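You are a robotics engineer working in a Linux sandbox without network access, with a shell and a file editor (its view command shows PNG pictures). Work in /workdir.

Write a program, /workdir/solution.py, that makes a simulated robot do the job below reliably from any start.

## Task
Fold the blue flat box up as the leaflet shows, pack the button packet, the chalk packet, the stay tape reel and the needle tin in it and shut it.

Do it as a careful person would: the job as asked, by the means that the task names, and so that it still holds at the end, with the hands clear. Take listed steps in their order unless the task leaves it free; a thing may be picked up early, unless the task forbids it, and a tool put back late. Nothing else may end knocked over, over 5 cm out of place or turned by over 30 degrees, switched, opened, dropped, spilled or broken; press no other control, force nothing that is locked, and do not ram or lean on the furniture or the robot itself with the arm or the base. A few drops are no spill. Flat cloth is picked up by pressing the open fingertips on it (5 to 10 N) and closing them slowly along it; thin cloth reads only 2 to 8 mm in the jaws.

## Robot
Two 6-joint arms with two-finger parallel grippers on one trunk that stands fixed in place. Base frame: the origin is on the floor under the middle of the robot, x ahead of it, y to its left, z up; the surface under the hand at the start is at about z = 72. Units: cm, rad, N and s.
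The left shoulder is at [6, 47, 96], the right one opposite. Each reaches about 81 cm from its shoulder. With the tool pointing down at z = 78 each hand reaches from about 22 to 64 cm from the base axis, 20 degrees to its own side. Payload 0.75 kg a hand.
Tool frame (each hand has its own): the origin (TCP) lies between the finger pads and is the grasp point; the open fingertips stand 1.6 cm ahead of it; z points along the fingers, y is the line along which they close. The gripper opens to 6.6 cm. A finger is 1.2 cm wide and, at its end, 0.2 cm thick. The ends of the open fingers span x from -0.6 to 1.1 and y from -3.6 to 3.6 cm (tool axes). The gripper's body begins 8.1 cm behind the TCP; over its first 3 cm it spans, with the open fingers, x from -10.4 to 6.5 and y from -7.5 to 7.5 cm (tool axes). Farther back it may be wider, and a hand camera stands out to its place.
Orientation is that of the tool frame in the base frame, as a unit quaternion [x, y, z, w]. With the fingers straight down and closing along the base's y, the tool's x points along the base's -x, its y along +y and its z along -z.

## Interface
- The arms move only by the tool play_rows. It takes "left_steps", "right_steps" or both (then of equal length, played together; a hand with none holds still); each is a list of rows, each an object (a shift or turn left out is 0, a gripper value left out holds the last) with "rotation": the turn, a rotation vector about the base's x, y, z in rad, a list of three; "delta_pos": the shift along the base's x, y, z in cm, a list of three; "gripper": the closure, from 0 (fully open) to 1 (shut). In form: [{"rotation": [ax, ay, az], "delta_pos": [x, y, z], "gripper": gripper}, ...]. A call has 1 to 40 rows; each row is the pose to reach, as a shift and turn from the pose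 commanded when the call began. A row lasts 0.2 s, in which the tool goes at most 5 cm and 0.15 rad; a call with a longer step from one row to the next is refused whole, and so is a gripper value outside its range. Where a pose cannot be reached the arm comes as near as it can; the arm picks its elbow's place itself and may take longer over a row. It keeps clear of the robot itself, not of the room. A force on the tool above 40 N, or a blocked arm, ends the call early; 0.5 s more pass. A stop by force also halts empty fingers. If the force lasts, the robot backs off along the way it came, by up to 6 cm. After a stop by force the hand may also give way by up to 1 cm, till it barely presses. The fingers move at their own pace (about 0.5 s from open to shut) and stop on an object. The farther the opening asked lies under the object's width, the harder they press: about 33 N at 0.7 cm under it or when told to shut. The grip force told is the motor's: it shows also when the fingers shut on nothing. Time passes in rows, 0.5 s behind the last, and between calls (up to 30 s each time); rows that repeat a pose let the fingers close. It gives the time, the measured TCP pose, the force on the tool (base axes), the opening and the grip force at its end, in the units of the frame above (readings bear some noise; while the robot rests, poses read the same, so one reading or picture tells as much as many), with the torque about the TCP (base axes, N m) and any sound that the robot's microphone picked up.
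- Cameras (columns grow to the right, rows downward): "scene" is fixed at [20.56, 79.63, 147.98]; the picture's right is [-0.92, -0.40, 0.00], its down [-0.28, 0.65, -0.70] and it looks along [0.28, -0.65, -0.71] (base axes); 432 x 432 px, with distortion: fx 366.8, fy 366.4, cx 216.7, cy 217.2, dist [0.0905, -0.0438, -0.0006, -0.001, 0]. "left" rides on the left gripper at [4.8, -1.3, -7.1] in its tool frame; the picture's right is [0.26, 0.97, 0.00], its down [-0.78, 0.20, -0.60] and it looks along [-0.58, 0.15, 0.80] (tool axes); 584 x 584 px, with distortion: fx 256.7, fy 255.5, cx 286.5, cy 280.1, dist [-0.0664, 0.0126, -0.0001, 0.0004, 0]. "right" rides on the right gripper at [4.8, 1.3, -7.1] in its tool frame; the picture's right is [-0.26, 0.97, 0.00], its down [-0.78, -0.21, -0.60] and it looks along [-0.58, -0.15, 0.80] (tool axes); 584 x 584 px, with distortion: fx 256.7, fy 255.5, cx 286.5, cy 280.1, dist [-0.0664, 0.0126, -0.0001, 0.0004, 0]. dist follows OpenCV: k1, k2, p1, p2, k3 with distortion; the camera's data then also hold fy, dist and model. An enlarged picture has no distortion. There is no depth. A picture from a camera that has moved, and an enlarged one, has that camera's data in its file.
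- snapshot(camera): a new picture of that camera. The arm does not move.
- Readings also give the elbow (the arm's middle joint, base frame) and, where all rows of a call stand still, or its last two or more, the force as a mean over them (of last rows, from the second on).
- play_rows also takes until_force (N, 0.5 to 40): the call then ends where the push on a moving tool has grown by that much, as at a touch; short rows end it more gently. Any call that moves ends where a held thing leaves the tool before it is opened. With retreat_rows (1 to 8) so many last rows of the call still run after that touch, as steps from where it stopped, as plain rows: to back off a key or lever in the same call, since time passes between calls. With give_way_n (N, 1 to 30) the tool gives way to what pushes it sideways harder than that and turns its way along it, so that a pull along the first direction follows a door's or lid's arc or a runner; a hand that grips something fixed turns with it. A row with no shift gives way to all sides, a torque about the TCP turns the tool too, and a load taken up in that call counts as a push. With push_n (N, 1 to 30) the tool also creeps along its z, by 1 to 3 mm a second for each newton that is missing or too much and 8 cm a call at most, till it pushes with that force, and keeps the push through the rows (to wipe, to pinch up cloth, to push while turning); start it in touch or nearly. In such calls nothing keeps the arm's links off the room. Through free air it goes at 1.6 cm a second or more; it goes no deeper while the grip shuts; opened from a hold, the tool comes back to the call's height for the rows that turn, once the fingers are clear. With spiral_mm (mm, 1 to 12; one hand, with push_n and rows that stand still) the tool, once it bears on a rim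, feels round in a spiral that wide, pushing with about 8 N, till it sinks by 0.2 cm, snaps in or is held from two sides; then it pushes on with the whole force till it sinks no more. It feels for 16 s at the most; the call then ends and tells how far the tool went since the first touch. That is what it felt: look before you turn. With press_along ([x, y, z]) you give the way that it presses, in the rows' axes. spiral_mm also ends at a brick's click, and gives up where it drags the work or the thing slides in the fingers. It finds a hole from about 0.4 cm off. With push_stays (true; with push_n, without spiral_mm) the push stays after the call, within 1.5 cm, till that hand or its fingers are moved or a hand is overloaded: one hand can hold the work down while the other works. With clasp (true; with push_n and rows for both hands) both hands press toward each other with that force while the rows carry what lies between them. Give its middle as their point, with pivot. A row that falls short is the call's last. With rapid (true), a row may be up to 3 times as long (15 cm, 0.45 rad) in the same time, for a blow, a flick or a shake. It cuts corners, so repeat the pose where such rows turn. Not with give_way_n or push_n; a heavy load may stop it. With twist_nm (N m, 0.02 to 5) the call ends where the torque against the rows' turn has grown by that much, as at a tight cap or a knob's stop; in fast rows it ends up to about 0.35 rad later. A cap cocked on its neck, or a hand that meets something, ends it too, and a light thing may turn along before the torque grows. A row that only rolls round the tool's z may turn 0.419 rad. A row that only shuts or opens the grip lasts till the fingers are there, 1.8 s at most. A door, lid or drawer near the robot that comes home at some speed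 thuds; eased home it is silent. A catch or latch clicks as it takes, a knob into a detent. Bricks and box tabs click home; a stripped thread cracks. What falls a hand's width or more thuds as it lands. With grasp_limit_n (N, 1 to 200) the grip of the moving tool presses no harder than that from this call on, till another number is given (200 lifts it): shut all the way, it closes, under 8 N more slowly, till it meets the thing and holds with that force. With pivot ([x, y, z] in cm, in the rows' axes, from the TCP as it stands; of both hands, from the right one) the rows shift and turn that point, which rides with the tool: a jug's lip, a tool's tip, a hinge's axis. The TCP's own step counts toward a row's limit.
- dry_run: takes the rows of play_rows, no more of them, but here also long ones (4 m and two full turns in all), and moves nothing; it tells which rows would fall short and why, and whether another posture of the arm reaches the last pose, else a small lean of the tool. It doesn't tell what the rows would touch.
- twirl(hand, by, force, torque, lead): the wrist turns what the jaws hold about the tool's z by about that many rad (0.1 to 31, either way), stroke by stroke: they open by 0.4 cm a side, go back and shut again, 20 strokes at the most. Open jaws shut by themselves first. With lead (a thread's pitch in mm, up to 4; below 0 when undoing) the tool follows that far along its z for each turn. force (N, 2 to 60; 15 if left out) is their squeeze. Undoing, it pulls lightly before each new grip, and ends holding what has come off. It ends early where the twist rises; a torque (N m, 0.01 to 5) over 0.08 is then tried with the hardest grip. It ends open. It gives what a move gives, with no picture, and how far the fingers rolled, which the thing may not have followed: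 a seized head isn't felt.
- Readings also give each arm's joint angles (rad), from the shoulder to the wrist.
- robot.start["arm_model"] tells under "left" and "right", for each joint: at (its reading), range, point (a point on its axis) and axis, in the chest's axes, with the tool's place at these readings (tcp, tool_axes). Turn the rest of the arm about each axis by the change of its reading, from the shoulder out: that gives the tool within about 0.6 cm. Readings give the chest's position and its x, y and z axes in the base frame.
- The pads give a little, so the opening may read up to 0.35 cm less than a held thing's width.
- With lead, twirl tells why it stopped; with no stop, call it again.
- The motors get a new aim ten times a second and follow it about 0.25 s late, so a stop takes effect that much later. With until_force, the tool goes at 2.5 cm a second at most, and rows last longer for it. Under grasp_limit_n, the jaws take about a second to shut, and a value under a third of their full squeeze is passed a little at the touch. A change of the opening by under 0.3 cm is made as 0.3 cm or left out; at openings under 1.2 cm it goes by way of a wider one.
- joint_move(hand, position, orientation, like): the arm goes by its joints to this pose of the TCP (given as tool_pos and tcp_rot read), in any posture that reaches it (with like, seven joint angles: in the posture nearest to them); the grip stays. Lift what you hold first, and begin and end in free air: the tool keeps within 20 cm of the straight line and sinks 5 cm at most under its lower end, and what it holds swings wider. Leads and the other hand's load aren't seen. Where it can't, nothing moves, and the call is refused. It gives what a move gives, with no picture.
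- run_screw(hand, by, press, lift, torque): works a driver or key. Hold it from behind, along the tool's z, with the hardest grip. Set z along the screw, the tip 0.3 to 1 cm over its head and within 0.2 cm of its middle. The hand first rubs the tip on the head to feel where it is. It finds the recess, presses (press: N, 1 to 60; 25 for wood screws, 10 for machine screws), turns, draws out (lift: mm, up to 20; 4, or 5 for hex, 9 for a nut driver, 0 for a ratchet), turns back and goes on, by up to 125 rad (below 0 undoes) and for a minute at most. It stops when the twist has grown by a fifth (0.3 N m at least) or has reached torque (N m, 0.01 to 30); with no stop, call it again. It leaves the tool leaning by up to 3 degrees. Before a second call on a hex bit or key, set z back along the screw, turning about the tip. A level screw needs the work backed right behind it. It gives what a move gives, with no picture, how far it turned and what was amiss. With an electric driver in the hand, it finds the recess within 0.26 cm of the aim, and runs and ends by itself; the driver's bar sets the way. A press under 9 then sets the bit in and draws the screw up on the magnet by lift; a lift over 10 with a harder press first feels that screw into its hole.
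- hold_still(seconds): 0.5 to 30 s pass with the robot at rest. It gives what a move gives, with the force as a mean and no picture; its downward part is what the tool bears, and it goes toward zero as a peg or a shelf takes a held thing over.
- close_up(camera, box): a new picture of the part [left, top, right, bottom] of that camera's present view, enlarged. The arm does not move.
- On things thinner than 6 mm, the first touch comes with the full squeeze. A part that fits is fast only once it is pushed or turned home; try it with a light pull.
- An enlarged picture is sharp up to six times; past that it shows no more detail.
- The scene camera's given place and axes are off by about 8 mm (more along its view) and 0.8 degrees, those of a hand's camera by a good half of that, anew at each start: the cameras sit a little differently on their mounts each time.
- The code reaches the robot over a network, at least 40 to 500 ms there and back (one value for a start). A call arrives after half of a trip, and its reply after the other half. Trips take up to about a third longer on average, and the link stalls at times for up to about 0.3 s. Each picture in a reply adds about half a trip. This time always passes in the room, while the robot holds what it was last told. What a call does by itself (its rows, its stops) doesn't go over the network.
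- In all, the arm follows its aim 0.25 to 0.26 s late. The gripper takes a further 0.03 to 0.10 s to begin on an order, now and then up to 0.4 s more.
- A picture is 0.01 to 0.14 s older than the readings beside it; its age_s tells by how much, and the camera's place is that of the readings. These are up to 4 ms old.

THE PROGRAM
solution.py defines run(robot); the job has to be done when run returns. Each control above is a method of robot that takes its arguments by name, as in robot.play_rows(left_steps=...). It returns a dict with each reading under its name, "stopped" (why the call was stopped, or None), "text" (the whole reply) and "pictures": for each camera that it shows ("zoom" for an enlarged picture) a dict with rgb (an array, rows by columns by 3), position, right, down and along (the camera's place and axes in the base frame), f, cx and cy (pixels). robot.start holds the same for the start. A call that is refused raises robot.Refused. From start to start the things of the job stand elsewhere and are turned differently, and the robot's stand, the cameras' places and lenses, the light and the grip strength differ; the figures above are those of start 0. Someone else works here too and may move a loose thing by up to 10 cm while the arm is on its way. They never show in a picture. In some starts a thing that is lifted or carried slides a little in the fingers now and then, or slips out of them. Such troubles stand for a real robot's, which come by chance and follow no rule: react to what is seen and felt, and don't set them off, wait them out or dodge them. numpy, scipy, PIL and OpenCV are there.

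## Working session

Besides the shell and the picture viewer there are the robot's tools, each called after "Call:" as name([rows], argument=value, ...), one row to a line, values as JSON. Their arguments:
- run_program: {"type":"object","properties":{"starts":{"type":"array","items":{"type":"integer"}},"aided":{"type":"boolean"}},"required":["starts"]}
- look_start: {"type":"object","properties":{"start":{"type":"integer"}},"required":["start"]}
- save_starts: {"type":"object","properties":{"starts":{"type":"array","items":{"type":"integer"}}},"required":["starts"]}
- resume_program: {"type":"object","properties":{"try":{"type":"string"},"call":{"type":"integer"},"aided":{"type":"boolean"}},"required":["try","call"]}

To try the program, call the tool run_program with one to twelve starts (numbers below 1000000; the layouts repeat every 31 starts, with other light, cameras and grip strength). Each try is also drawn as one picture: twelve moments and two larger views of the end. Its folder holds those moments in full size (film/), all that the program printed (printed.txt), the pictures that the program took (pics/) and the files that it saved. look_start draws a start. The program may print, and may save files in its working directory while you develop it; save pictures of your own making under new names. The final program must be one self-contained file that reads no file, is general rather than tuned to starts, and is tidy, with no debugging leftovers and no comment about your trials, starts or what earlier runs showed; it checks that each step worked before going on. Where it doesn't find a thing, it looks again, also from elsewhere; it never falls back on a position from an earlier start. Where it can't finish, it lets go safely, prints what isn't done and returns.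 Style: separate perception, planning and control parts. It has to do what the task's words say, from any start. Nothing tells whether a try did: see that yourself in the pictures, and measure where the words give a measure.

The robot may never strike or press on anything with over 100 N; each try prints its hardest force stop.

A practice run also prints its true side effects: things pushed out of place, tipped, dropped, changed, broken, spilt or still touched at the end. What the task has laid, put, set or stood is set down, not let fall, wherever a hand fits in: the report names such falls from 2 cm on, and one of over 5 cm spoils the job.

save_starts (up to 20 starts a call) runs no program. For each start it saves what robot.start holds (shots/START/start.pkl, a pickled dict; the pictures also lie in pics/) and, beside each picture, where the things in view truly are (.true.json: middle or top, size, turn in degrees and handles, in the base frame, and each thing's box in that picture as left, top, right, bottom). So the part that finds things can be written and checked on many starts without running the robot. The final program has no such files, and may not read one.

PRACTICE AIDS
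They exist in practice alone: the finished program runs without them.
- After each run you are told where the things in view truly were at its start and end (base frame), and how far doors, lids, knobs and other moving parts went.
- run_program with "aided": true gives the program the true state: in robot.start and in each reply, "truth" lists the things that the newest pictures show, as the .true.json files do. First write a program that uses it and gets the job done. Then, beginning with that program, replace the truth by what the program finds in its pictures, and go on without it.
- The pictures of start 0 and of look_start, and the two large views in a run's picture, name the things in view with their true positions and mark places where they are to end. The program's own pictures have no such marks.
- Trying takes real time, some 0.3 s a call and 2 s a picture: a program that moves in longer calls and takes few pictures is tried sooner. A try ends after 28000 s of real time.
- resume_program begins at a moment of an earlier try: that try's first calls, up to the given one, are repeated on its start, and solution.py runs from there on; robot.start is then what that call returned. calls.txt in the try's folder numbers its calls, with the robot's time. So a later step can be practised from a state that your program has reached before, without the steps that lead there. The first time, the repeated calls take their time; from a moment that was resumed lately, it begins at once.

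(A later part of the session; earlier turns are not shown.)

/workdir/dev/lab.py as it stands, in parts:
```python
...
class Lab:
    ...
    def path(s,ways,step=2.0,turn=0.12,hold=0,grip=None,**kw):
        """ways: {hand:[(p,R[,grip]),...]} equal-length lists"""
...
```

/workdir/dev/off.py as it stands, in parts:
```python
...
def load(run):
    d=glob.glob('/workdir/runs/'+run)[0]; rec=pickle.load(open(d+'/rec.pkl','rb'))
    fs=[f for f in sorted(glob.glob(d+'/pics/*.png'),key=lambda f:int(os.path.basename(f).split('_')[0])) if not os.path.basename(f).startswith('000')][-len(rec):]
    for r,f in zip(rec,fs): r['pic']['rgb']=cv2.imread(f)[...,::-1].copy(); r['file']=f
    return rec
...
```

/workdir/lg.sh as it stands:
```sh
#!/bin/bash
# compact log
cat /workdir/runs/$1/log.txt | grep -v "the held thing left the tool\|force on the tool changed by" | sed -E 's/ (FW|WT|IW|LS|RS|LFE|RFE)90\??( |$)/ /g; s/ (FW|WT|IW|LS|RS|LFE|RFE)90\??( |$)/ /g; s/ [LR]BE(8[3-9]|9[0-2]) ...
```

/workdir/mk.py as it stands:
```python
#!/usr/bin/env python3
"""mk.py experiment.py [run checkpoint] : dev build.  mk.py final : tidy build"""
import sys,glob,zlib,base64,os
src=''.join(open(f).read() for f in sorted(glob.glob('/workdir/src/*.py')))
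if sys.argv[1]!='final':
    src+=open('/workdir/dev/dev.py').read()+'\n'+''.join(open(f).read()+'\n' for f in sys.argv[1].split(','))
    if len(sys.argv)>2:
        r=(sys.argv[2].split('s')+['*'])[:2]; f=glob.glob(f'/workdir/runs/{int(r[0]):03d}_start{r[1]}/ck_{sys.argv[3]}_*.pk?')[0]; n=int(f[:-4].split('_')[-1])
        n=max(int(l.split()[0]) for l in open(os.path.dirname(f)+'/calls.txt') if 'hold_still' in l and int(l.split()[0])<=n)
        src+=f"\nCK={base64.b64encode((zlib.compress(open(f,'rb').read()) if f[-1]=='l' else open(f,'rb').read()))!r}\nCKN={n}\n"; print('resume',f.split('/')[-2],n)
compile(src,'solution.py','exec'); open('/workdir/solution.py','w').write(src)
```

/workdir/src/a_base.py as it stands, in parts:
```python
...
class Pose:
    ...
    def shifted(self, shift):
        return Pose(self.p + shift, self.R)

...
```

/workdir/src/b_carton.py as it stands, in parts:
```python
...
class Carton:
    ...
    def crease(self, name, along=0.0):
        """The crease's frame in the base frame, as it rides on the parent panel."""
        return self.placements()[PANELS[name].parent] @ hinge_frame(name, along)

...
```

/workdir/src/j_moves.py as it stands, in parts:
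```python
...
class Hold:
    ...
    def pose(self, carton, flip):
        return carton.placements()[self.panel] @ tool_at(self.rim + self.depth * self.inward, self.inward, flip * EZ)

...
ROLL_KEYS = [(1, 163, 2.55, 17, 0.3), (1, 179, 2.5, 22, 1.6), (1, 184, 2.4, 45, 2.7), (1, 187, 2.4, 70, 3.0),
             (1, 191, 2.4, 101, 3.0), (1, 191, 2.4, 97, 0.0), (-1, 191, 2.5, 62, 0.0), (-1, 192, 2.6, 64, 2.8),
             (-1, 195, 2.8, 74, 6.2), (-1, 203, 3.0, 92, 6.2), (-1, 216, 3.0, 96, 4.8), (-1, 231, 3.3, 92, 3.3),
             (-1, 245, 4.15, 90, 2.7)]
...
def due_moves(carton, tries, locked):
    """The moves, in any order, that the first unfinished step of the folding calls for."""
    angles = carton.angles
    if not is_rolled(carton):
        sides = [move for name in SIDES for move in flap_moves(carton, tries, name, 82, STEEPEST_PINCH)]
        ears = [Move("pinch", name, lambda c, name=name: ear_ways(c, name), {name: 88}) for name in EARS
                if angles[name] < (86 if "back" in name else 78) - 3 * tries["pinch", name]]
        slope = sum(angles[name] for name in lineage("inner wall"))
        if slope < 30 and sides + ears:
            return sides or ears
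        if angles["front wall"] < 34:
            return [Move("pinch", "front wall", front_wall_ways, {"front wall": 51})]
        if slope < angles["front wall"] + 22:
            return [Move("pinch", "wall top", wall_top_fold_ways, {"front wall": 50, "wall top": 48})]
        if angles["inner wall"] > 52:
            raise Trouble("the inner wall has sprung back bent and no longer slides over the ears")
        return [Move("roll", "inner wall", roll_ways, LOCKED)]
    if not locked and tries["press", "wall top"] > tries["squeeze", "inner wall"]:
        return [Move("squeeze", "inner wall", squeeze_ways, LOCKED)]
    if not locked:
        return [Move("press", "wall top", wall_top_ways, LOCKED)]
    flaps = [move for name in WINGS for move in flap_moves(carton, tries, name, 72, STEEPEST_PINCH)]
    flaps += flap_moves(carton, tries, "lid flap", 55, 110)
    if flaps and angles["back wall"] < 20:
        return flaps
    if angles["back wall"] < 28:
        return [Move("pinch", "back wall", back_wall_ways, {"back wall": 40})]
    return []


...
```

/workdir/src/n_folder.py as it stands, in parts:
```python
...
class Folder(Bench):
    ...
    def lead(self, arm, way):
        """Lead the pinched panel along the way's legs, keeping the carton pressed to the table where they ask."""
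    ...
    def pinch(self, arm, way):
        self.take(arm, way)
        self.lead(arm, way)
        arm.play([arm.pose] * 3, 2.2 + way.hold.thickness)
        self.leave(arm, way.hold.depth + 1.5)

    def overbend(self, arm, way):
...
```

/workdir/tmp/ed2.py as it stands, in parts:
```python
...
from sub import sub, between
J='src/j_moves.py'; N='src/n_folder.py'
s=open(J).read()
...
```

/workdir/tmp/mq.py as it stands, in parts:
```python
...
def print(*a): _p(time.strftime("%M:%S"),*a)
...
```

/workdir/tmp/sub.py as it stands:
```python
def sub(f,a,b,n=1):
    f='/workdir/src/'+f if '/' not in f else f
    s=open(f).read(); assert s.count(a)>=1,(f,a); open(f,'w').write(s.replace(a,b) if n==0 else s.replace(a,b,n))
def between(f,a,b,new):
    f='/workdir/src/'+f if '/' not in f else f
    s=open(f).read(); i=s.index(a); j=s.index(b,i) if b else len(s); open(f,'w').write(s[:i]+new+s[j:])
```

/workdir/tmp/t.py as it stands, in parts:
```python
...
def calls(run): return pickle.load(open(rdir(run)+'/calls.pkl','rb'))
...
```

```bash
cd /workdir; for s in 74 64; do echo == $s; ./lg.sh 083_start$s 170 | grep -v "desce\|glide/leave\|settl\|press/lead\|/take\|spot\|press/over" | awk '/pinch FW/,/^zzz/' | cut -c1-140 | grep -v "^  #.*clamp" | head -120; done
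```

```text
== 74
m18 #428 pinch FW e(4,0.62) v2:0.92 (38.6,37.3,-41)[0.1,0.2,-0] FW53 LS81 LFE87 RS79 RFE86 
  #459 l play/lead tip [ -0.04 -10.06   4.  ] el 79 B [-0.02  0.4 ]0 F [ 2. -0.  5.] M [ 0.3 -0.1 -0. ] w 0.23 | FW=55 WT=19
  #460 l play/lead tip [-0.08 -9.82  4.25] el 74 B [-0.24  0.2 ]0 F [-2. -1.  6.] M [ 0.2 -0.2  0. ] w 0.23 | FW=60 WT=41
  #461 l play/lead tip [ -0.08 -10.12   4.11] el 47 B [-0.24  0.2 ]0 F [-5. -3. 11.] M [ 0.2 -0.  -0. ] w 0.22 | FW=56 WT=71
  #462 l play/lead tip [-0.04 -9.39  4.51] el 28 B [-0.17  0.27]0 F [-6. -2. 17.] M [ 0.2 -0.1  0. ] w 0.23 | FW=65 WT=79
  #463 l play/lead tip [ 0.16 -9.78  3.38] el 71 B [-0.08  1.4 ]0 F [5. 1. 0.] M [-0.   0.3 -0. ] w 0.22 | FW=41 WT=67
  #464 l pinch/perfo tip [ 0.06 -9.71  3.35] el 71 B [-0.15  1.47]0 F [ 2.  2. -1.] M [ 0.  -0.1  0. ] w 2.22 | FW=46 WT=45
m19 #452 pinch WT e(0,0.46) v2:0.92 (39.3,38.4,-40)[0.2,0.1,1] FW49 WT41 LS81 LFE88 RS78 RFE87 
  #479 l play/lead tip [-0.44 -4.62  5.82] el 17 B [-0.69  0.51]0 F [-3. -4.  5.] M [ 0.1 -0.1  0. ] w 0.19 | FW=83 WT=72 IW=9
  #482 l play/lead tip [-0.37 -3.82  5.46] el 17 B [-0.54  0.64]0 F [-5. -5. 15.] M [-0.4 -0.2  0.2] w 0.24 | FW=90 WT=76 IW=2
  #483 l play/roll tip [-0.12 -2.89  3.9 ] el 22 B [-0.36  1.05]0 F [ 0. -1.  7.] M [ 0.2 -0.   0. ] w 1.64 | FW=91 WT=85 IW=11
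  #484 l play/roll tip [-0.14 -1.95  3.52] el 46 B [-0.34  1.19]0 F [2. 1. 1.] M [-0.1  0.  -0. ] w 2.86 | FW=91 WT=88 IW=10
  #485 l play/roll tip [-0.07 -1.58  4.2 ] el 70 B [-0.27  1.26]0 F [3. 3. 0.] M [-0.1  0.   0. ] w 3.14 | FW=89 WT=88 IW=8
  #486 l play/roll tip [ 0.06 -1.6   4.83] el 79 B [-0.2   1.18]0 F [3. 1. 2.] M [-0.1  0.  -0.1] w 3.11 | FW=89 WT=92 IW=8
  #487 l play/roll tip [ 0.09 -3.28  4.53] el 82 B [-0.17  0.82]0 F [3. 1. 2.] M [0.  0.1 0. ] w 0.0 | FW=88 WT=93 IW=8
  #488 l play/roll tip [-0.19 -3.63  4.64] el 62 B [-0.41  0.49]0 F [-4. -2.  4.] M [0.1 0.  0. ] w 0.0 | FW=88 WT=92 IW=7
  #489 l play/roll tip [ 0.03 -3.87  4.44] el 63 B [-0.26  0.61]0 F [ 3.  4. -1.] M [-0.   0.1 -0.1] w 2.76 | FW=90 WT=97 IW=10
  #490 l play/roll tip [ 0.04 -5.76  4.99] el 74 B [-0.16  0.18]0 F [ 4.  2. -2.] M [-0.   0.  -0.1] w 6.24 | FW=87 WT=96 IW=8
  #491 l play/roll tip [-0.01 -6.08  3.85] el 88 B [-0.23  0.12]0 F [3. 1. 1.] M [0.1 0.1 0. ] w 6.24 | FW=87 WT=96 IW=10
  #492 l play/roll tip [ 0.35 -5.55  3.51] el 83 B [0.05 0.09]0 F [0. 0. 6.] M [0.1 0.1 0.1] w 4.76 | FW=88 WT=97 IW=11
  #493 l play/roll tip [ 0.02 -5.69  2.34] el 88 B [-0.19  0.54]0 F [-2. -4.  7.] M [ 0.1 -0.1  0. ] w 3.35 | FW=88 WT=98 IW=38
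  #494 l play/roll tip [-0.27 -5.04  0.99] el 90 B [-0.46  1.49]0 F [-3. -3.  7.] M [0.  0.1 0. ] w 2.72 | FW=89 WT=98 IW=58
   ! 498 play_rows  ['heard: click, click']
m20 #471 roll IW e(0,0.49) v2:0.91 (40.0,39.5,-40)[0.1,0.1,0] WT90/80 IW90/99 
m21 #506 press WT e(0,1.0) v2:0.90 (39.9,39.5,-40)[0.2,0.2,0] LS90 
m22 #522 pry LLW e(1,0.39) v2:0.92 (40.1,39.5,-40)[0.1,0.1,-0] LS90 LLW27? 
m23 #551 pry LLW e(1,0.31) v2:0.91 (40.5,39.7,-39)[0.2,0.2,1] LS90 LLW55? 
m24 #577 pry FLAP e(0,0.41) v2:0.93 (40.2,39.3,-38)[0.1,0.1,0] FLAP10? LLW55? 
m25 #602 pry FLAP e(0,0.55) v2:0.93 (39.2,38.0,-38)[0.2,0.2,-0] FLAP35 LLW55 
m26 #630 pry RLW e(1,0.32) v2:0.90 (38.4,38.3,-39)[0.1,0.2,-0] FLAP34 LLW55 RLW21
m27 #657 pry RLW e(1,0.55) v2:0.90 (37.1,38.3,-35)[0.1,0.2,0] FLAP34? LLW54? RLW48
m28 #685 pinch LLW e(1,0.31) v2:0.86 (37.6,38.1,-34)[0.2,0.2,0] FLAP36 LLW85 RLW48
  #711 l play/overb tip [-7.74 20.4   0.71] el 82 B [0.07 0.18]0 F [-3. -4.  7.] M [-0.  -0.1 -0. ] w 6.57 | LLW=85
  #715 l play/run_t tip [-7.28 20.31  1.2 ] el 69 B [-0.15  0.15]0 F [-2.  0. 16.] M [ 0.1 -0.4  0.1] w 5.18 | LLW=91
  #716 l play/run_t tip [-6.79 20.26  1.32] el 59 B [-0.23  0.09]0 F [-3.  0. 15.] M [ 0.  -0.3 -0. ] w 3.99 | LLW=114
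  #717 l play/run_t tip [-6.5  20.22  1.05] el 59 B [-0.32  0.04]0 F [-7. -3. 16.] M [ 0.2 -0.1 -0. ] w 2.92 | LLW=134
  #718 l play/run_t tip [-6.05 20.24  0.73] el 59 B [-0.32  0.04]0 F [-11.  -4.  18.] M [ 0.1  0.  -0.1] w 1.69 | LLW=159
  #720 l play/run_t tip [-5.81 20.38  0.97] el 60 B [0.29 0.21]0 F [-2.  3. 15.] M [0.  0.2 0.1] w 2.74 | LLW=138
  #721 l play/run_t tip [-6.07 20.39  1.27] el 60 B [0.51 0.24]0 F [ 1.  4. 13.] M [0.  0.  0.1] w 4.0 | LLW=110
  #722 l play/run_t tip [-6.73 20.43  1.19] el 69 B [0.57 0.16]0 F [ 2.  6. 10.] M [ 0.2 -0.1  0.1] w 5.15 | LLW=95
  #723 l play/run_t tip [-7.45 20.35  0.69] el 83 B [0.57 0.16]0 F [ 3.  7. 10.] M [ 0.1 -0.3  0.1] w 6.42 | LLW=95
  #724 l unloa/overb tip [-7.14 20.67  0.68] el 83 B [0.68 0.35]0 F [-0.  1.  0.] M [-0.1  0.   0. ] w 6.45 | LLW=95
m29 #705 overbend LLW e(0,0.81) v2:0.89 (38.2,37.9,-35)[0.2,0.2,-0] FLAP37? LLW96? RLW48?
m30 #731 pinch RLW e(4,0.5) v2:0.89 (38.0,38.2,-35)[0.1,0.1,0] FLAP37? LLW96? RLW85
  #757 l play/overb tip [ 7.91 20.38  0.76] el 82 B [0.07 0.25]0 F [-5. -3.  6.] M [-0.1  0.2  0. ] w 6.6 | RLW=85
  #762 l play/run_t tip [ 7.25 20.42  1.24] el 69 B [0.15 0.31]0 F [ 2.  0. 15.] M [-0.2  0.4 -0. ] w 5.18 | RLW=89
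  #763 l play/run_t tip [ 6.65 20.44  1.32] el 60 B [0.15 0.31]0 F [ 5.  5. 10.] M [-0.   0.1 -0.1] w 3.98 | RLW=113
  #764 l play/run_t tip [ 6.17 20.39  1.12] el 60 B [0.21 0.23]0 F [ 8.  3. 10.] M [ 0.1 -0.  -0. ] w 2.93 | RLW=134
  #765 l play/run_t tip [ 5.53 20.29  0.8 ] el 60 B [0.05 0.11]0 F [ 6.  3. 10.] M [-0.1 -0.1  0. ] w 1.77 | RLW=158
  #767 l play/run_t tip [ 5.63 20.25  1.03] el 60 B [-0.26  0.02]0 F [ 1. -2. 13.] M [-0.  -0.1  0.1] w 2.81 | RLW=136
  #768 l play/run_t tip [ 6.11 20.27  1.28] el 60 B [-0.26  0.02]0 F [-4. -7. 18.] M [-0.1  0.3  0.1] w 3.99 | RLW=110
  #769 l play/run_t tip [ 6.82 20.28  1.19] el 69 B [-0.26  0.02]0 F [-6. -7. 19.] M [-0.1  0.4  0.2] w 5.15 | RLW=95
  #770 l play/run_t tip [ 7.6  20.25  0.69] el 83 B [-0.31  0.1 ]0 F [-7. -6. 16.] M [-0.1  0.5  0.1] w 6.39 | RLW=95
  #771 l unloa/overb tip [ 7.39 19.89  0.71] el 83 B [-0.44 -0.23]0 F [-3. -2.  1.] M [ 0. -0.  0.] w 6.37 | RLW=95
m31 #751 overbend RLW e(0,0.91) v2:0.92 (37.4,38.0,-35)[0.1,0.2,-0] FLAP38 LLW96 RLW95
m32 #778 pinch FLAP e(4,0.26) v2:0.88 (37.6,38.2,-34)[0.1,0.1,0] FLAP66 LLW95 RLW95
m33 #796 pinch >(39,37,-10) e(0,1.0) v2:0.91 (39.0,37.1,-10)[0.2,0.2,-0] FLAP65? LLW95? RLW96
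m34 #814 pinch BW e(0,0.57) v2:0.82 (39.1,37.7,-11)[0.1,0.3,-0] BW40 FLAP64 LLW95 RLW95
checkpoint folded 838
t35 #843 button packet left lean 15 e0.60 to [-3.9  3.6  0.1]
    MISHAP:pick/transfer T(28.5,6.1,73.6 y-96 t0) (39.1,37.7,-11)[0.1,0.3,-0] BW40? FLAP64? LLW95? RLW95?
t36 #863 button packet left lean 0 e1.00 to [-3.9  3.6  0.1]
    e(0,0.57) T(35.9,42.3,73.1 y170 t0) (39.1,37.8,-11)[0.0,0.2,-0] BW40 FLAP64? LLW95 RLW95?
t37 #881 chalk packet left lean 15 e0.68 to [-3.9 -2.2  0.2]
    e(0,0.57) T(34.8,36.7,73.1 y79 t0) (39.0,37.8,-11)[0.2,0.2,-0] BW40 FLAP64? LLW95? RLW95?
t38 #899 stay tape reel left lean 15 e0.78 to [ 3.9 -2.2  0.1]
    e(0,0.57) T(42.6,35.1,73.1 y128 t0) (39.0,37.8,-11)[0.2,0.2,-0] BW40 FLAP64? LLW95? RLW95
t39 #918 needle tin left lean 0 e0.84 to [3.9 3.6 0.1]
    e(0,0.57) T(43.5,40.9,73.1 y-110 t0) (39.0,37.9,-11)[0.2,0.1,-0] BW40 FLAP64? LLW95? RLW95
checkpoint packed 940
m40 #941 pinch >(30,22,173) e(3,1.0) v2:0.72 (30.5,22.0,173)[0.2,0.1,0] BW39 FLAP66 LLW95 RLW95
#973 calibrated [ 0.1 -0.1 -0.4  0.5  0.7  1.2] [-0.24  0.31 -0.12] sd [0.16 0.19 0.28 0.1  0.12 0.41] (30.6,22.2,173)[0.1,-0.1,0] BW37 FLAP
c41 #974 close left
   #995 see ['145:0.72+0.64'] BW90 LID55 FLAP69 | BW=90 LID=55 FLAP=64 LLW=95 RLW=95
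   ! 1003 play_rows stopped in row 6 (left hand): the force on the tool passed its limit at 46 N (the readings are from after the stop); the
    e(1,0.97) e(0,0.37) 146/64 146/64 145/64 154/66 157/74 158/106 167/112 171/93 170/92 MISHAP:play/trace
    v2:0.88 BW82 LID88 FLAP88 | BW=86 LID=84 FLAP=92 LLW=95 RLW=95 (30.4,23.6,173)[0.0,-0.1,-0] FW9
#1024 press lid BW83 LID95 FLAP83 | BW=87 LID=94 FLAP=86 LLW=95? RLW=94
undone []
end #1025 clock 2029.6 real 2784
== 64
m17 #391 pinch FW e(4,0.57) v2:0.71 (35.6,37.4,-32)[0.2,-0.4,-0] FW53 LS79 LFE88 RS81 RFE84 
  #424 l play/lead tip [  0.01 -10.01   3.9 ] el 79 B [ 0.49 -0.06]0 F [ 2. -1.  5.] M [0.3 0.2 0.1] w 0.25 | FW=55 WT=22
  #425 l play/lead tip [ 0.23 -9.89  4.46] el 74 B [ 0.6  -0.81]0 F [-0.  1.  4.] M [ 0.2  0.1 -0. ] w 0.22 | FW=68 WT=37
  #426 l play/lead tip [  0.2  -10.29   4.31] el 47 B [ 0.65 -0.9 ]0 F [-1. -3. 12.] M [ 0.1 -0.1 -0. ] w 0.22 | FW=61 WT=68
  #427 l play/lead tip [ 0.08 -9.57  4.55] el 27 B [ 0.46 -0.78]0 F [-0. -5. 18.] M [ 0.1 -0.   0.1] w 0.22 | FW=68 WT=80
  #428 l play/lead tip [-0.4  -9.62  3.15] el 71 B [-0.08  1.23]0 F [ 4. -1.  0.] M [-0.   0.1 -0. ] w 0.22 | FW=38 WT=69
  #429 l pinch/perfo tip [-0.48 -9.59  3.15] el 71 B [-0.08  1.23]0 F [ 1.  1. -2.] M [ 0.  -0.1  0. ] w 2.21 | FW=44 WT=45
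m18 #417 pinch WT e(0,0.51) v2:0.67 (36.0,39.1,-31)[0.2,-0.4,-1] FW50 WT42 LS80 LFE89 RS80 RFE87 
  #444 l play/lead tip [-0.25 -4.59  5.91] el 17 B [-0.34 -0.01]0 F [-3. -2.  4.] M [ 0.2 -0.   0. ] w 0.2 | FW=84 WT=70 IW=8
  #448 l play/lead tip [-0.22 -3.87  5.5 ] el 17 B [-0.26  0.04]0 F [-3. -4. 13.] M [-0.4 -0.1  0.2] w 0.22 | FW=90 WT=75 IW=2
  #449 l play/roll tip [-0.28 -3.01  3.86] el 22 B [-0.33  0.35]0 F [-0. -3.  6.] M [-0.1  0.  -0. ] w 1.62 | FW=91 WT=83 IW=12
  #450 l play/roll tip [-0.11 -1.88  3.62] el 45 B [-0.3   0.49]0 F [2. 1. 2.] M [-0.2 -0.  -0. ] w 2.8 | FW=91 WT=85 IW=11
  #451 l play/roll tip [-0.05 -1.57  4.22] el 71 B [-0.16  0.45]0 F [2. 2. 1.] M [-0.1  0.  -0. ] w 3.08 | FW=89 WT=86 IW=10
  #452 l play/roll tip [ 0.12 -1.69  4.89] el 78 B [-0.11  0.37]0 F [2. 1. 1.] M [-0.1 -0.  -0. ] w 3.05 | FW=88 WT=91 IW=9
  #453 l play/roll tip [-0.11 -3.32  4.49] el 83 B [-0.29 -0.1 ]0 F [2. 1. 1.] M [ 0.   0.1 -0. ] w 0.0 | FW=87 WT=93 IW=8
  #454 l play/roll tip [-0.12 -3.41  4.45] el 62 B [-0.33 -0.24]0 F [-4. -2.  3.] M [ 0.1 -0.   0. ] w 0.0 | FW=87 WT=93 IW=8
  #455 l play/roll tip [ 0.2  -3.9   4.59] el 63 B [-0.17 -0.49]0 F [2. 3. 1.] M [-0.1  0.  -0.1] w 2.77 | FW=80 WT=89 IW=6
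  #456 l play/roll tip [ 0.01 -6.05  4.97] el 74 B [-0.22 -0.41]0 F [ 4.  2. -2.] M [-0.1  0.1 -0. ] w 6.22 | FW=58 WT=67 IW=3
  #457 l play/roll tip [ 0.1  -5.83  4.06] el 87 B [-0.27  1.79]0 F [0. 0. 2.] M [-0.1  0.1 -0. ] w 6.22 | FW=42 WT=55 IW=2
  #458 l play/roll tip [ 0.01 -5.49  3.07] el 84 B [-0.32  3.4 ]0 F [0. 0. 3.] M [-0.   0.1 -0. ] w 4.84 | FW=42 WT=54 IW=2
  #459 l play/roll tip [-0.42 -5.24  2.21] el 88 B [-0.31  3.76]0 F [-2. -1.  4.] M [0.  0.1 0. ] w 3.3 | FW=43 WT=54 IW=1
  #460 l play/roll tip [ 0.03 -5.04  0.95] el 90 B [-0.29  4.12]0 F [-3. -0.  2.] M [-0.   0.1 -0. ] w 2.72 | FW=44 WT=54 IW=1
  #462 l unloa/perfo tip [ 0.2  -5.4   1.24] el 90 B [-0.1   1.89]0 F [-0. -0.  2.] M [ 0.1 -0.4  0.1] w 0.2 | FW=88 WT=16 IW=-6
  #463 l grip/perfo tip [-0.05 -5.44  1.27] el 89 B [-0.17  3.14]0 F [-2. -1.  1.] M [-0.  -0.1  0. ] w 2.21 | FW=56 WT=34 IW=-1
m19 #436 roll IW e(0,0.69) MISHAP:clamp/roll v2:0.74 (37.3,42.6,-32)[0.3,-0.4,-0] FW51? WT30/35 IW8/-1 LS85 LFE91 RS84 RFE88 RBE82
  #477 l play/lead tip [-0.2  -4.63  5.85] el 17 B [ 0.21 -0.03]0 F [-3. -3.  4.] M [ 0.2 -0.  -0. ] w 0.17 | FW=85 WT=70 IW=7
  #482 l play/lead tip [-0.11 -3.93  5.37] el 17 B [0.38 0.07]0 F [-3. -6. 14.] M [-0.4 -0.1  0.3] w 0.25 | FW=91 WT=77 IW=0
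  #483 l play/roll tip [-0.22 -2.75  3.8 ] el 22 B [0.23 0.69]0 F [ 2. -1.  6.] M [ 0.3 -0.  -0. ] w 1.68 | FW=91 WT=86 IW=10
  #484 l play/roll tip [-0.25 -1.94  3.64] el 45 B [0.32 0.74]0 F [2. 2. 0.] M [-0.2 -0.  -0. ] w 2.8 | FW=91 WT=88 IW=9
  #485 l play/roll tip [ 0.06 -1.66  4.33] el 70 B [0.45 0.71]0 F [2. 2. 0.] M [-0.1 -0.  -0. ] w 3.11 | FW=87 WT=88 IW=8
  #486 l play/roll tip [ 0.09 -1.62  4.89] el 78 B [0.45 0.71]0 F [ 3.  1. -0.] M [-0.1  0.1  0. ] w 3.08 | FW=88 WT=92 IW=8
  #487 l play/roll tip [ 0.1  -3.32  4.53] el 83 B [0.51 0.04]0 F [1. 0. 3.] M [0.  0.1 0. ] w 0.0 | FW=88 WT=92 IW=8
  #488 l play/roll tip [-0.22 -3.34  4.39] el 62 B [ 0.26 -0.12]0 F [-3. -2.  4.] M [0.1 0.  0. ] w 0.0 | FW=88 WT=93 IW=8
  #489 l play/roll tip [ 0.03 -4.07  4.48] el 64 B [ 0.38 -0.51]0 F [ 3.  3. -1.] M [-0. -0. -0.] w 2.83 | FW=89 WT=96 IW=8
  #490 l play/roll tip [-0.05 -6.04  5.01] el 74 B [ 0.47 -0.46]0 F [ 3.  1. -2.] M [-0.2 -0.  -0. ] w 6.24 | FW=58 WT=66 IW=2
  #491 l play/roll tip [ 0.03 -5.98  3.91] el 88 B [0.49 1.79]0 F [ 2.  1. -1.] M [-0.1  0.1 -0. ] w 6.24 | FW=40 WT=56 IW=2
  #492 l play/roll tip [ 0.3  -5.41  3.26] el 84 B [0.53 3.82]0 F [ 1. -0.  2.] M [-0.   0.1  0. ] w 4.76 | FW=42 WT=55 IW=2
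  #493 l play/roll tip [-0.4  -5.29  2.17] el 88 B [0.53 3.82]0 F [-3. -1.  1.] M [ 0.  -0.1 -0. ] w 3.28 | FW=42 WT=55 IW=1
  #494 l play/roll tip [-0.03 -5.07  1.02] el 90 B [0.6  4.09]0 F [-2. -2.  1.] M [-0.  0.  0.] w 2.86 | FW=43 WT=55 IW=1
  #496 l unloa/perfo tip [ 0.57 -4.51  1.57] el 89 B [1.16 2.79]0 F [ 1. -1. -0.] M [0.1 0.3 0. ] w 0.2 | FW=88 WT=16 IW=-6
  #497 l grip/perfo tip [ 0.61 -4.27  1.55] el 89 B [1.16 4.32]0 F [ 3.  0. -2.] M [-0.   0.1  0. ] w 2.21 | FW=57 WT=35 IW=-1
m20 #470 roll IW e(0,0.61) MISHAP:clamp/roll v2:0.63 (40.4,46.4,-31)[0.3,-0.4,-0] FW52 WT34 IW4/-1 LS85 RS85 RFE88 RBE82
  #512 l play/lead tip [-0.29 -4.8   5.85] el 17 B [-0.27 -0.12]0 F [-2. -3.  2.] M [ 0.2 -0.  -0. ] w 0.17 | FW=82 WT=74 IW=7
  #517 l play/lead tip [-0.18 -3.73  5.1 ] el 17 B [-0.1  -0.01]0 F [-7. -6. 16.] M [-0.4 -0.1 -0. ] w 0.34 | FW=91 WT=82 IW=-0
  #518 l play/roll tip [ 0.28 -2.85  3.74] el 22 B [0.27 0.55]0 F [ 2. -1.  7.] M [ 0.2 -0.1  0. ] w 1.68 | FW=88 WT=90 IW=9
  #519 l play/roll tip [-0.25 -1.93  3.66] el 45 B [-0.11  0.79]0 F [3. 2. 1.] M [-0.1 -0.  -0. ] w 2.77 | FW=89 WT=89 IW=8
  #520 l play/roll tip [-0.1  -1.75  4.33] el 70 B [-0.06  0.71]0 F [2. 3. 1.] M [-0.2  0.  -0.1] w 3.05 | FW=85 WT=90 IW=8
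  #521 l play/roll tip [-0.02 -1.55  4.7 ] el 79 B [0.03 0.76]0 F [3. 1. 1.] M [-0.1  0.1 -0. ] w 3.05 | FW=87 WT=95 IW=9
  #522 l play/roll tip [ 0.04 -3.3   4.47] el 83 B [ 0.09 -0.14]0 F [3. 1. 0.] M [-0.  0.  0.] w 0.0 | FW=86 WT=94 IW=8
  #523 l play/roll tip [-0.02 -3.44  4.65] el 62 B [-0.03 -0.32]0 F [-4. -2.  4.] M [0.1 0.  0. ] w 0.0 | FW=86 WT=92 IW=7
  #524 l play/roll tip [ 0.08 -4.02  4.44] el 63 B [ 0.07 -0.5 ]0 F [ 2.  4. -1.] M [ 0. -0. -0.] w 2.83 | FW=89 WT=96 IW=9
  #525 l play/roll tip [-0.02 -6.01  5.01] el 74 B [ 0.02 -0.41]0 F [ 3.  2. -1.] M [-0.1  0.  -0.1] w 6.22 | FW=59 WT=66 IW=2
  #526 l play/roll tip [-0.04 -6.1   3.82] el 88 B [0.05 1.7 ]0 F [ 4.  1. -2.] M [-0.1  0.   0. ] w 6.22 | FW=39 WT=57 IW=2
  #527 l play/roll tip [ 0.29 -5.18  3.63] el 83 B [0.18 3.64]0 F [ 1. -0.  3.] M [-0.1 -0.  -0. ] w 4.82 | FW=34 WT=56 IW=2
  #528 l play/roll tip [-0.43 -5.34  1.94] el 88 B [0.15 4.08]0 F [-2. -0.  2.] M [-0.   0.1  0.1] w 3.33 | FW=42 WT=55 IW=1
  #529 l play/roll tip [-0.06 -5.1   1.06] el 90 B [0.1  4.17]0 F [-3. -1.  2.] M [0. 0. 0.] w 2.74 | FW=42 WT=55 IW=1
  #531 l unloa/perfo tip [ 0.57 -3.79  1.61] el 88 B [0.51 3.48]0 F [2. 0. 1.] M [ 0.1  0.5 -0. ] w 0.2 | FW=87 WT=15 IW=-6
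  #532 l grip/perfo tip [ 0.53 -3.74  1.63] el 88 B [0.52 4.65]0 F [-0.  1. -1.] M [-0.  -0.1 -0. ] w 2.18 | FW=58 WT=34 IW=-1
   unsure 2 0.48 {}
   unsure 4 0.56 {}
   unsure 5 0.54 {}
   unsure 6 0.57 {}
m21 #504 roll IW e(0,0.44) MISHAP:clamp/roll v6:0.57 (42.9,50.9,-29)[0.3,-0.4,-1] FW53 WT29/35 IW6/-1 LS85 RS85 RFE87 RBE82
  #555 l play/lead tip [-0.11 -4.56  5.82] el 17 B [0.11 0.15]0 F [-3. -4.  4.] M [ 0.1 -0.2 -0. ] w 0.2 | FW=81 WT=75 IW=7
  #560 l play/lead tip [-0.09 -3.69  5.19] el 17 B [0.06 0.23]0 F [-4. -6. 15.] M [-0.5 -0.1  0.1] w 0.31 | FW=89 WT=82 IW=0
  #561 l play/roll tip [-0.01 -3.02  3.86] el 22 B [0.13 0.51]0 F [ 2. -1. 10.] M [ 0.4 -0.1  0. ] w 1.71 | FW=88 WT=90 IW=8
  #562 l play/roll tip [-0.44 -1.88  3.27] el 46 B [0.05 0.46]0 F [3. 4. 2.] M [-0.1 -0.  -0. ] w 2.83 | FW=90 WT=92 IW=9
  #563 l play/roll tip [-0.14 -1.72  4.25] el 70 B [0.27 0.47]0 F [ 2.  4. -0.] M [-0.2 -0.  -0.1] w 3.14 | FW=86 WT=90 IW=8
  #564 l play/roll tip [-0.   -1.63  4.88] el 79 B [0.32 0.38]0 F [ 3.  1. -1.] M [-0.  -0.1 -0.1] w 3.11 | FW=87 WT=93 IW=8
  #565 l play/roll tip [ 0.17 -3.22  4.6 ] el 82 B [ 0.49 -0.33]0 F [2. 2. 2.] M [0.  0.1 0. ] w 0.0 | FW=87 WT=92 IW=7
  #566 l play/roll tip [-0.02 -3.57  4.47] el 61 B [ 0.32 -0.65]0 F [-1. -3.  4.] M [ 0.1 -0.   0. ] w 0.0 | FW=86 WT=93 IW=8
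  #567 l play/roll tip [-0.14 -3.99  4.5 ] el 64 B [ 0.25 -1.14]0 F [3. 5. 0.] M [-0.1  0.1 -0. ] w 2.77 | FW=79 WT=91 IW=7
  #568 l play/roll tip [ 0.09 -6.02  5.02] el 74 B [ 0.34 -1.1 ]0 F [ 4.  2. -0.] M [-0.2  0.  -0. ] w 6.24 | FW=59 WT=76 IW=4
  #569 l play/roll tip [ 0.11 -6.04  4.6 ] el 88 B [ 0.34 -1.1 ]0 F [-2. -2. 17.] M [-0.7  0.3 -0.1] w 6.27 | FW=50 WT=108 IW=6
   ! 570 play_rows stopped in row 6 (left hand): the force on the tool passed its limit at 44 N (the readings are from after the stop); the 
  #570 l play/roll tip [ 0.67 -5.93  4.61] el 84 B [0.86 0.23]0 F [-2. -1.  3.] M [-0.1  0.   0. ] w 4.82 | FW=44 WT=111 IW=4
  #571 l unloa/perfo tip [ 0.63 -5.99  4.6 ] el 84 B [0.86 0.23]0 F [-0. -1.  3.] M [-0.  -0.1  0. ] w 4.82 | FW=43 WT=110 IW=4
  #572 l grip/perfo tip [ 0.49 -6.04  4.64] el 84 B [0.73 0.27]0 F [-1. -1.  4.] M [-0.1  0.   0. ] w 6.61 | FW=36 WT=99 IW=3
   unsure 2 0.58 {}
m22 #547 roll IW e(0,0.24) MISHAP:play/roll v4:0.64 (43.5,51.8,-29)[0.4,-0.5,-0] FW43 WT48/62 IW17/2 LS85 LFE87 RS85 RFE87 RBE82
m23 #583 pinch >(33,40,-37) e(2,1.0) v2:0.82 (33.4,40.7,-37)[0.2,-0.4,-1] FW42 WT51/62 IW15/2 LS84 LFE88 RS85 RFE87 
  #608 l play/lead tip [-0.43 -7.47  6.74] el 44 B [-0.6  -0.28]1 F [-3. -2.  2.] M [ 0.1 -0.   0.1] w 0.17 | FW=62 WT=71 IW=2
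  #609 l play/lead tip [ 0.04 -4.48  5.66] el 17 B [-0.09  0.86]0 F [-2. -3.  4.] M [ 0.1 -0.   0. ] w 0.17 | FW=75 WT=84 IW=4
  #615 l play/lead tip [ 0.03 -3.88  5.16] el 17 B [-0.01  0.92]0 F [-0. -5. 14.] M [-0.5 -0.1  0.2] w 0.28 | FW=81 WT=92 IW=-2
  #616 l play/roll tip [-0.28 -2.69  3.85] el 22 B [-0.29  1.46]0 F [ 2. -1. 10.] M [-0.1 -0.1 -0. ] w 1.46 | FW=82 WT=94 IW=11
  #617 l play/roll tip [-0.24 -1.91  3.65] el 45 B [-0.29  1.46]0 F [0. 2. 3.] M [-0.2  0.  -0.1] w 2.8 | FW=82 WT=95 IW=8
  #618 l play/roll tip [ 0.06 -1.56  4.16] el 71 B [-0.01  1.42]0 F [2. 2. 4.] M [-0.2  0.1 -0.1] w 3.08 | FW=81 WT=95 IW=8
  #619 l play/roll tip [ 0.11 -1.54  4.98] el 78 B [-0.01  1.42]0 F [2. 2. 7.] M [-0.1  0.1  0. ] w 3.0 | FW=81 WT=94 IW=10
  #620 l play/roll tip [ 0.09 -3.19  4.63] el 83 B [-0.03  1.28]0 F [-0.  3.  8.] M [0.1 0.1 0. ] w 0.0 | FW=81 WT=94 IW=12
  #621 l play/roll tip [ 0.09 -3.26  4.51] el 62 B [-0.05  1.14]0 F [-0.  1.  9.] M [0.1 0.  0. ] w 0.0 | FW=81 WT=92 IW=16
  #622 l play/roll tip [ 0.   -4.21  4.53] el 63 B [0.01 1.06]0 F [4. 3. 3.] M [ 0.  0. -0.] w 2.83 | FW=83 WT=86 IW=31
  #623 l play/roll tip [-0.22 -5.98  4.79] el 74 B [-0.21  0.52]0 F [2. 3. 1.] M [ 0.  0. -0.] w 6.24 | FW=83 WT=88 IW=25
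  #624 l play/roll tip [-0.1  -6.09  3.98] el 88 B [-0.15  0.44]0 F [0. 1. 2.] M [0. 0. 0.] w 6.24 | FW=82 WT=89 IW=23
  #625 l play/roll tip [ 0.21 -5.39  3.22] el 84 B [-0.05  0.14]0 F [-1. -0.  7.] M [ 0.1  0.1 -0. ] w 4.82 | FW=83 WT=86 IW=32
  #626 l play/roll tip [-0.15 -5.44  2.19] el 88 B [-0.37  0.4 ]0 F [-2. -3.  6.] M [0. 0. 0.] w 3.16 | FW=88 WT=97 IW=42
  #627 l play/roll tip [-0.08 -5.1   0.97] el 90 B [-0.41  1.12]0 F [-2. -3.  7.] M [0. 0. 0.] w 2.55 | FW=89 WT=98 IW=60
   ! 630 play_rows  ['heard: click, click']
m24 #600 roll IW e(0,0.73) v2:0.81 (33.4,42.2,-38)[0.3,-0.4,-0] WT90/80 IW90/99 RBE82
m25 #638 press WT e(1,1.0) v2:0.86 (33.4,42.2,-38)[0.3,-0.4,-0] LS90 RBE82
m26 #657 pry LLW e(0,0.77) v2:0.68 (33.4,42.2,-37)[0.4,-0.5,-1] LS90 LLW19 RBE81
m27 #683 pry LLW e(0,0.73) v2:0.73 (33.1,43.4,-36)[0.3,-0.4,-0] LS90 LLW40 RBE81
m28 #709 pinch LLW e(1,0.51) v2:0.81 (33.2,43.1,-35)[0.4,-0.4,-1] LS90 LLW86? RBE81
  #735 l play/overb tip [-8.01 20.25  0.72] el 82 B [ 0.55 -0.19]0 F [-1. -3.  8.] M [-0.1 -0.3 -0. ] w 6.58 | LLW=85
  #738 l play/run_t tip [-7.39 20.22  1.22] el 69 B [ 0.41 -0.17]0 F [-2. -0. 15.] M [ 0.  -0.3  0. ] w 5.18 | LLW=86
  #739 l play/run_t tip [-6.77 20.25  1.3 ] el 60 B [ 0.33 -0.22]0 F [-3. -2. 17.] M [ 0.  -0.3 -0. ] w 3.95 | LLW=110
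  #740 l play/run_t tip [-6.39 20.23  1.03] el 59 B [ 0.33 -0.22]0 F [-5. -2. 18.] M [-0.1 -0.2 -0.1] w 2.94 | LLW=130
  #741 l play/run_t tip [-5.98 20.21  0.75] el 59 B [ 0.33 -0.22]0 F [-9. -5. 19.] M [ 0.   0.  -0.1] w 1.74 | LLW=156
  #743 l play/run_t tip [-5.88 20.4   1.  ] el 60 B [ 0.71 -0.08]0 F [-3.  1. 15.] M [-0.1  0.3 -0. ] w 2.77 | LLW=133
  #744 l play/run_t tip [-6.13 20.45  1.25] el 61 B [ 0.93 -0.04]0 F [-2.  3. 14.] M [-0.2  0.   0. ] w 3.92 | LLW=108
  #745 l play/run_t tip [-6.79 20.41  1.19] el 70 B [ 0.99 -0.13]0 F [ 0.  6. 10.] M [-0. -0.  0.] w 5.15 | LLW=94
  #746 l play/run_t tip [-7.48 20.37  0.69] el 82 B [ 1.07 -0.07]0 F [ 1.  6. 10.] M [-0.  -0.3  0. ] w 6.41 | LLW=94
  #747 l unloa/overb tip [-7.46 20.7   0.67] el 83 B [1.04 0.15]0 F [ 2.  1. -0.] M [-0.1  0.   0.1] w 6.44 | LLW=94
m29 #730 overbend LLW e(1,0.98) v2:0.65 (33.8,43.1,-36)[0.4,-0.4,-0] LS90 LLW94 RBE81
m30 #754 pry RLW e(1,0.8) v2:0.77 (32.9,43.3,-35)[0.3,-0.3,-1] LS90 LLW94 RBE81 RLW17
m31 #778 pry RLW e(1,0.94) v2:0.80 (32.0,43.7,-34)[0.3,-0.3,-0] LS90? LLW95? RBE81 RLW40
m32 #805 pinch RLW e(4,0.74) v2:0.81 (31.3,43.7,-34)[0.3,-0.4,-0] LS90 LLW95 RBE80 RLW84
  #830 l play/overb tip [ 7.97 20.37  0.73] el 82 B [ 0.47 -0.19]0 F [-5. -5.  8.] M [-0.1  0.3 -0. ] w 6.61 | RLW=85
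  #833 l play/run_t tip [ 7.25 20.33  1.21] el 69 B [ 0.52 -0.28]0 F [-2.  1. 17.] M [-0.1  0.4 -0.1] w 5.18 | RLW=88
  #834 l play/run_t tip [ 6.73 20.3   1.33] el 60 B [ 0.52 -0.28]0 F [-0.  3. 11.] M [-0.   0.2 -0. ] w 4.03 | RLW=110
  #835 l play/run_t tip [ 6.35 20.14  1.05] el 59 B [ 0.5  -0.42]0 F [ 3.  3. 11.] M [-0.  -0.  -0.1] w 2.91 | RLW=129
```

```bash
cd /workdir; ./lg.sh 083_start64 190 | awk '/overbend RLW/,/^zzz/' | grep -v "spot" | cut -c1-170; grep -n "def tuck_parts" -B22 -A42 src/l_packing.py | cut -d- -f2- | cut -c1-170
```

```text
m33 #825 overbend RLW e(0,0.98) v2:0.78 (30.5,43.5,-34)[0.2,-0.4,-1] LS90 LLW94 RBE81 RLW92
m34 #849 pry FLAP e(0,0.23) v2:0.75 (29.8,42.8,-34)[0.3,-0.4,-1] FLAP5 LLW93 RBE80 RLW94
m35 #876 pry FLAP e(0,0.8) v2:0.75 (29.1,41.5,-33)[0.3,-0.3,-0] FLAP27 LLW94 RBE80 RLW94
m36 #905 pry FLAP e(0,0.84) v2:0.76 (27.7,39.9,-34)[0.2,-0.4,-0] FLAP42/39 LLW94 RBE80 RLW93
m37 #924 pinch FLAP e(5,0.27) v2:0.82 (27.4,39.8,-33)[0.2,-0.4,-1] FLAP66 LLW94 RBE80 RLW92
m38 #943 pinch >(30,39,-17) e(5,1.0) v2:0.79 (30.3,39.2,-17)[0.2,-0.4,-1] FLAP66? LLW95? RBE82 RLW92
m39 #961 pinch BW e(0,0.51) v2:0.68 (30.0,39.8,-18)[0.3,-0.3,-1] BW37 FLAP66 LBE86/89 LLW93 RBE85/88 RLW92
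checkpoint folded 986
m40 #989 pinch >(32,8,-2) e(0,0.68) v2:0.80 (32.1,8.1,-3)[0.0,-0.4,-0] BW37 FLAP65 LLW94 RLW92?
#1021 calibrated [-0.3  0.2 -0.1  1.5  0.2 -1. ] [ 0.25 -0.12  0.07] sd [0.19 0.15 0.22 0.08 0.11 0.42] (31.8,7.9,-3)[0.3,-0.2,-0] FW89 BW37 FLAP66? LLW94? RLW92
t41 #1024 needle tin right lean 28 e0.43 to [-3.9  3.6  0.2]
    e(0,0.68) T(28.5,12.0,73.1 y-171 t0) (31.8,7.9,-3)[0.3,-0.2,-0] BW37 FLAP65? LLW94 RLW92?
t42 #1043 stay tape reel left lean 28 e0.50 to [3.9 3.6 0.2]
     T(34.3,-10.9,73.6 y-167 t0) (31.8,7.9,-3)[0.3,-0.2,-0] BW37? FLAP65? LLW94? RLW92?
t43 #1047 button packet left lean 28 e0.36 to [3.9 3.6 0.2]
    e(0,0.68) T(36.4,11.0,73.1 y178 t0) (31.9,7.9,-3)[0.8,0.3,2] BW37/32 FLAP65? LLW94? RBE88/84 RLW92
t44 #1066 stay tape reel right lean 28 e0.55 to [ 3.9 -2.2  0.2]
    e(0,0.68) T(35.8,5.6,73.1 y-172 t0) (31.9,8.0,-3)[0.8,-0.2,-0] BW37/32 FLAP65? LLW94? RBE88/84 RLW92?
t45 #1089 chalk packet right lean 15 e0.62 to [-3.9 -2.2  0.1]
    e(0,0.68) T(27.6,5.3,73.1 y88 t0) (31.9,8.0,-3)[0.5,-0.3,-0] BW37/33 FLAP65? LLW94? RBE88/84 RLW92?
   unsure 2 0.49 {}
   unsure 4 0.53 {}
checkpoint packed 1121
c46 #1122 close right
   #1140 see ['148:0.73+0.84'] BW89 LID59 FLAP65 | BW=90 LID=56 FLAP=64 LLW=93 RLW=92
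   #1152 see ['174:0.85+0.89', '172:0.61+0.57'] BW88 LID86 FLAP95 | BW=87 LID=87 FLAP=91 LLW=93 RLW=92
    e(0,0.66) e(2,0.96) 148/64 147/64 146/64 154/66 160/79 154/119 163/125 171/96 170/96 177/92 173/91 173/91 173/91 180/87
    v2:0.83 BW85 LID93 FLAP86 | BW=87 LID=93 FLAP=86 LLW=93 RLW=92? (32.0,7.0,-4)[0.3,-0.2,-0] 
undone []
end #1166 clock 2389.8 real 3531


def lid_at(carton, slope, flap=None):
    return carton.changed({"lid": slope - carton.angles["back wall"], "lid flap": flap or carton.angles["lid flap"]})


def hook_ways(carton):
    """From behind, push the back wall up and the lid over till it is ajar."""
    upright = carton.changed({"back wall": 88.0, "lid": np.clip(carton.angles["lid"], 12.0, 50.0)})
    states = morph(carton.changed({"lid": carton.angles["lid"] - 7}), upright, carton.changed(AJAR), step=4.0)
    return [Way([hook_pose(state, *stance, steepest) for state in states], states, cost=cost + extra,
                stance=(*stance, steepest)) for stance, cost in STANCES.items() for steepest, extra in ((135, 0.0), (125, 0.1))]


# The upper fingertip rides on the lid while the lower one bends the flap in and then draws out over the front wall.
# Lid's slope, flap's angle, upper fingertip's distance from the flap's crease, tool's slope, opening.
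TUCK_KEYS = {"meet": [(136, 64, 1.0, 76, 4.6), (156, 64, 1.0, 76, 4.2)],
             "tuck": [(156, 78, 1.4, 62, 3.3), (156, 118, 2.1, 44, 2.7), (168, 112, 1.8, 44, 2.0)],
             "free": [(169, 95, 1.5, 55, 3.0), (170, 92, 1.5, 60, 4.4), (178, 92, 1.5, 60, 4.4)],
             "home": [(166, 92, 1.5, 60, 4.4), (180.5, 90, 1.5, 60, 4.4)]}


163:def tuck_parts(carton, stance, deeper=0.0):
    """For each part of the tuck, the poses of the hand in front, each with its opening and the carton's state."""
    (flip, lean), crease, length = stance, carton.crease("front wall"), PANELS["lid"].length
    ajar = carton if lid_slope(carton) > 130 else carton.changed(AJAR)
    keys = {"back": [((0.45, 3.0), 55, 0.3, carton)],
            "rise": [((4.0, 7.0), 55, 0.3, ajar), ((3.5, 14.5), 65, 4.6, ajar)]}
    for part, rows in TUCK_KEYS.items():
        for slope, flap, behind, tool_slope, opening in rows:
            state = lid_at(ajar, max(slope, min(lid_slope(ajar), 165) * (part == "tuck")), flap)
            along = length - behind - deeper * (flap > 100)
            point = crease.inverse()(state.placements()["lid"](PANELS["lid"].hinge + [0, along, -CARD / 2]))
            keys.setdefault(part, []).append((point[[0, 2]], tool_slope, opening, state))
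    return {part: [(fork_pose(crease, flip, -1, point, 180 - slope, opening, lean), opening, state)
                   for point, slope, opening, state in rows] for part, rows in keys.items()}


def tuck_ways(carton):
    """From the front: back the tray, rise over the lid when that is ajar, and shut it with its flap tucked in."""
    courses = {stance: list(zip(*sum(tuck_parts(carton, stance).values(), []))) for stance in STANCES}
    return [Way(list(poses), list(states), cost=STANCES[stance], clears=TABLE_Z + 9, stance=stance)
            for stance, (poses, _, states) in courses.items()]


def home_ways(carton):
    """Press down a lid whose flap is tucked in."""
    return [Way([key[0] for key in tuck_parts(carton, stance)["home"]], [carton] * 2, 2.0, cost, stance=stance)
            for stance, cost in STANCES.items()]


def shutting_hands(yaw):
    """The hand that works in front of a box that is turned so, and the hand that works behind it."""
    return ("right", "left") if cosd(yaw) > 0 else ("left", "right")


def shutting_ease(sites, linkages):
    eases = []
    for yaw in (0, 180):
        front, back = (linkages[hand] for hand in shutting_hands(yaw))
        ease = sites.ease(tuck_ways(sites.carton), front, cosd(sites.yaws + sites.carton.pose.yaw - yaw) > 0.4)
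        eases.append(np.minimum(ease, sites.ease(hook_ways(sites.carton), back, ease > 0.1)))
    return np.max(eases, 0)
```

```bash
cd /workdir; cat > tmp/ed3.py <<'EOF'
import sys; sys.path.insert(0,'tmp')
from sub import sub, between
J='src/j_moves.py'; N='src/n_folder.py'
sub(N,'''        self.lead(arm, way)
        lift = 0.0
''','''        self.lead(arm, way)
        lag, lift = arm.pose.p - way.hold.pose(way.legs[-1].states[-1], way.flip).p, 0.0
        way.crease = way.crease.shifted(lag * [1, 1, 0])
''')
sub(J,'(-1, 192, 2.6, 64, 2.8),','(-1, 193, 2.45, 64, 2.8),')
sub(J,'(-1, 195, 2.8, 74, 6.2), (-1, 203, 3.0, 92, 6.2),','(-1, 197, 2.6, 74, 6.2), (-1, 204, 2.85, 92, 6.2),')
sub(J,'{"front wall": 50, "wall top": 48}','{"front wall": 50, "wall top": 43}')
EOF
python3 tmp/ed3.py; python3 - <<'EOF'
import pickle,numpy as np
np.set_printoptions(precision=2,suppress=True,linewidth=170)
C=pickle.load(open('/workdir/runs/083_start74/calls.pkl','rb'))
for i in range(994,1008):
    c,a,r=C[i]
    print(i,c,{k:len(v) for k,v in a.items() if 'steps' in k},np.array(r['left_tool_pos']),np.array(r['left_wrist_force']),r['left_grip_width'],np.array(r['right_wrist_force']),(r['stopped'] or '')[:60])
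EOF
```

```text
994 play_rows {'left_steps': 6} [31.45 28.77 82.39] [ 1.2 -0.4  1.9] 3.29 [0.4 1.6 0. ] 
995 play_rows {'left_steps': 7} [30.98 28.22 81.29] [1.3 2.1 2.6] 2.73 [ 1.3 -0.5  0.8] 
996 play_rows {'left_steps': 7} [30.81 28.61 79.64] [-0.4  2.5  3.5] 2.09 [ 1.2 -0.3  0.8] 
997 play_rows {'left_steps': 5} [30.75 29.16 79.05] [ 1.6 -1.5  0.7] 2.96 [ 0.   1.7 -1.5] 
998 play_rows {'left_steps': 5} [31.1  29.72 79.33] [-3.4 -1.3  5.9] 4.26 [ 0.8  2.  -0.2] 
999 play_rows {'left_steps': 8} [31.19 29.3  79.3 ] [-1.7  0.2  3.9] 4.3 [-0.9  0.4  0.7] stopped in row 6 (left hand): the force on the tool passed i
1000 play_rows {'left_steps': 2} [31.38 30.73 81.51] [ 3.6 -0.7 -3.5] 4.01 [ 0.7  0.9 -0.1] 
1001 play_rows {'left_steps': 7} [31.1  31.12 89.46] [-0.4 -0.4 -3. ] 6.6 [-0.2  0.5  0. ] 
1002 joint_move {} [ 27.9   52.14 103.1 ] [ 0.5 -0.2 -2.4] 6.6 [ 0.  -0.4  0.6] 
1003 play_rows {'right_steps': 2} [ 27.91  52.19 103.19] [-0.3 -0.9 -2.2] 6.6 [ 3.   8.3 -3.4] 
1004 play_rows {'right_steps': 7} [ 27.93  52.2  103.24] [ 0.  -0.4 -1.9] 6.6 [ 0.8  0.7 -3.1] 
1005 joint_move {} [ 27.94  52.2  103.29] [ 0.4 -0.6 -1.5] 6.6 [2.6 0.9 0.9] 
1006 joint_move {} [22.5  24.55 95.27] [1.  0.6 2. ] 6.6 [2.1 1.  0.7] Traceback (most recent call last):
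  File "<stdin>", line 6, in <module>
KeyError: 'left_tool_pos'
```

```bash
cd /workdir; ./mk.py final && wc -l solution.py && python3 -c "
import ast;ast.parse(open('solution.py').read())" && python3 -m pyflakes solution.py 2>&1 | head; cp solution.py bak/final_084.py
```

```text
2729 solution.py
python3.13: No module named pyflakes
```

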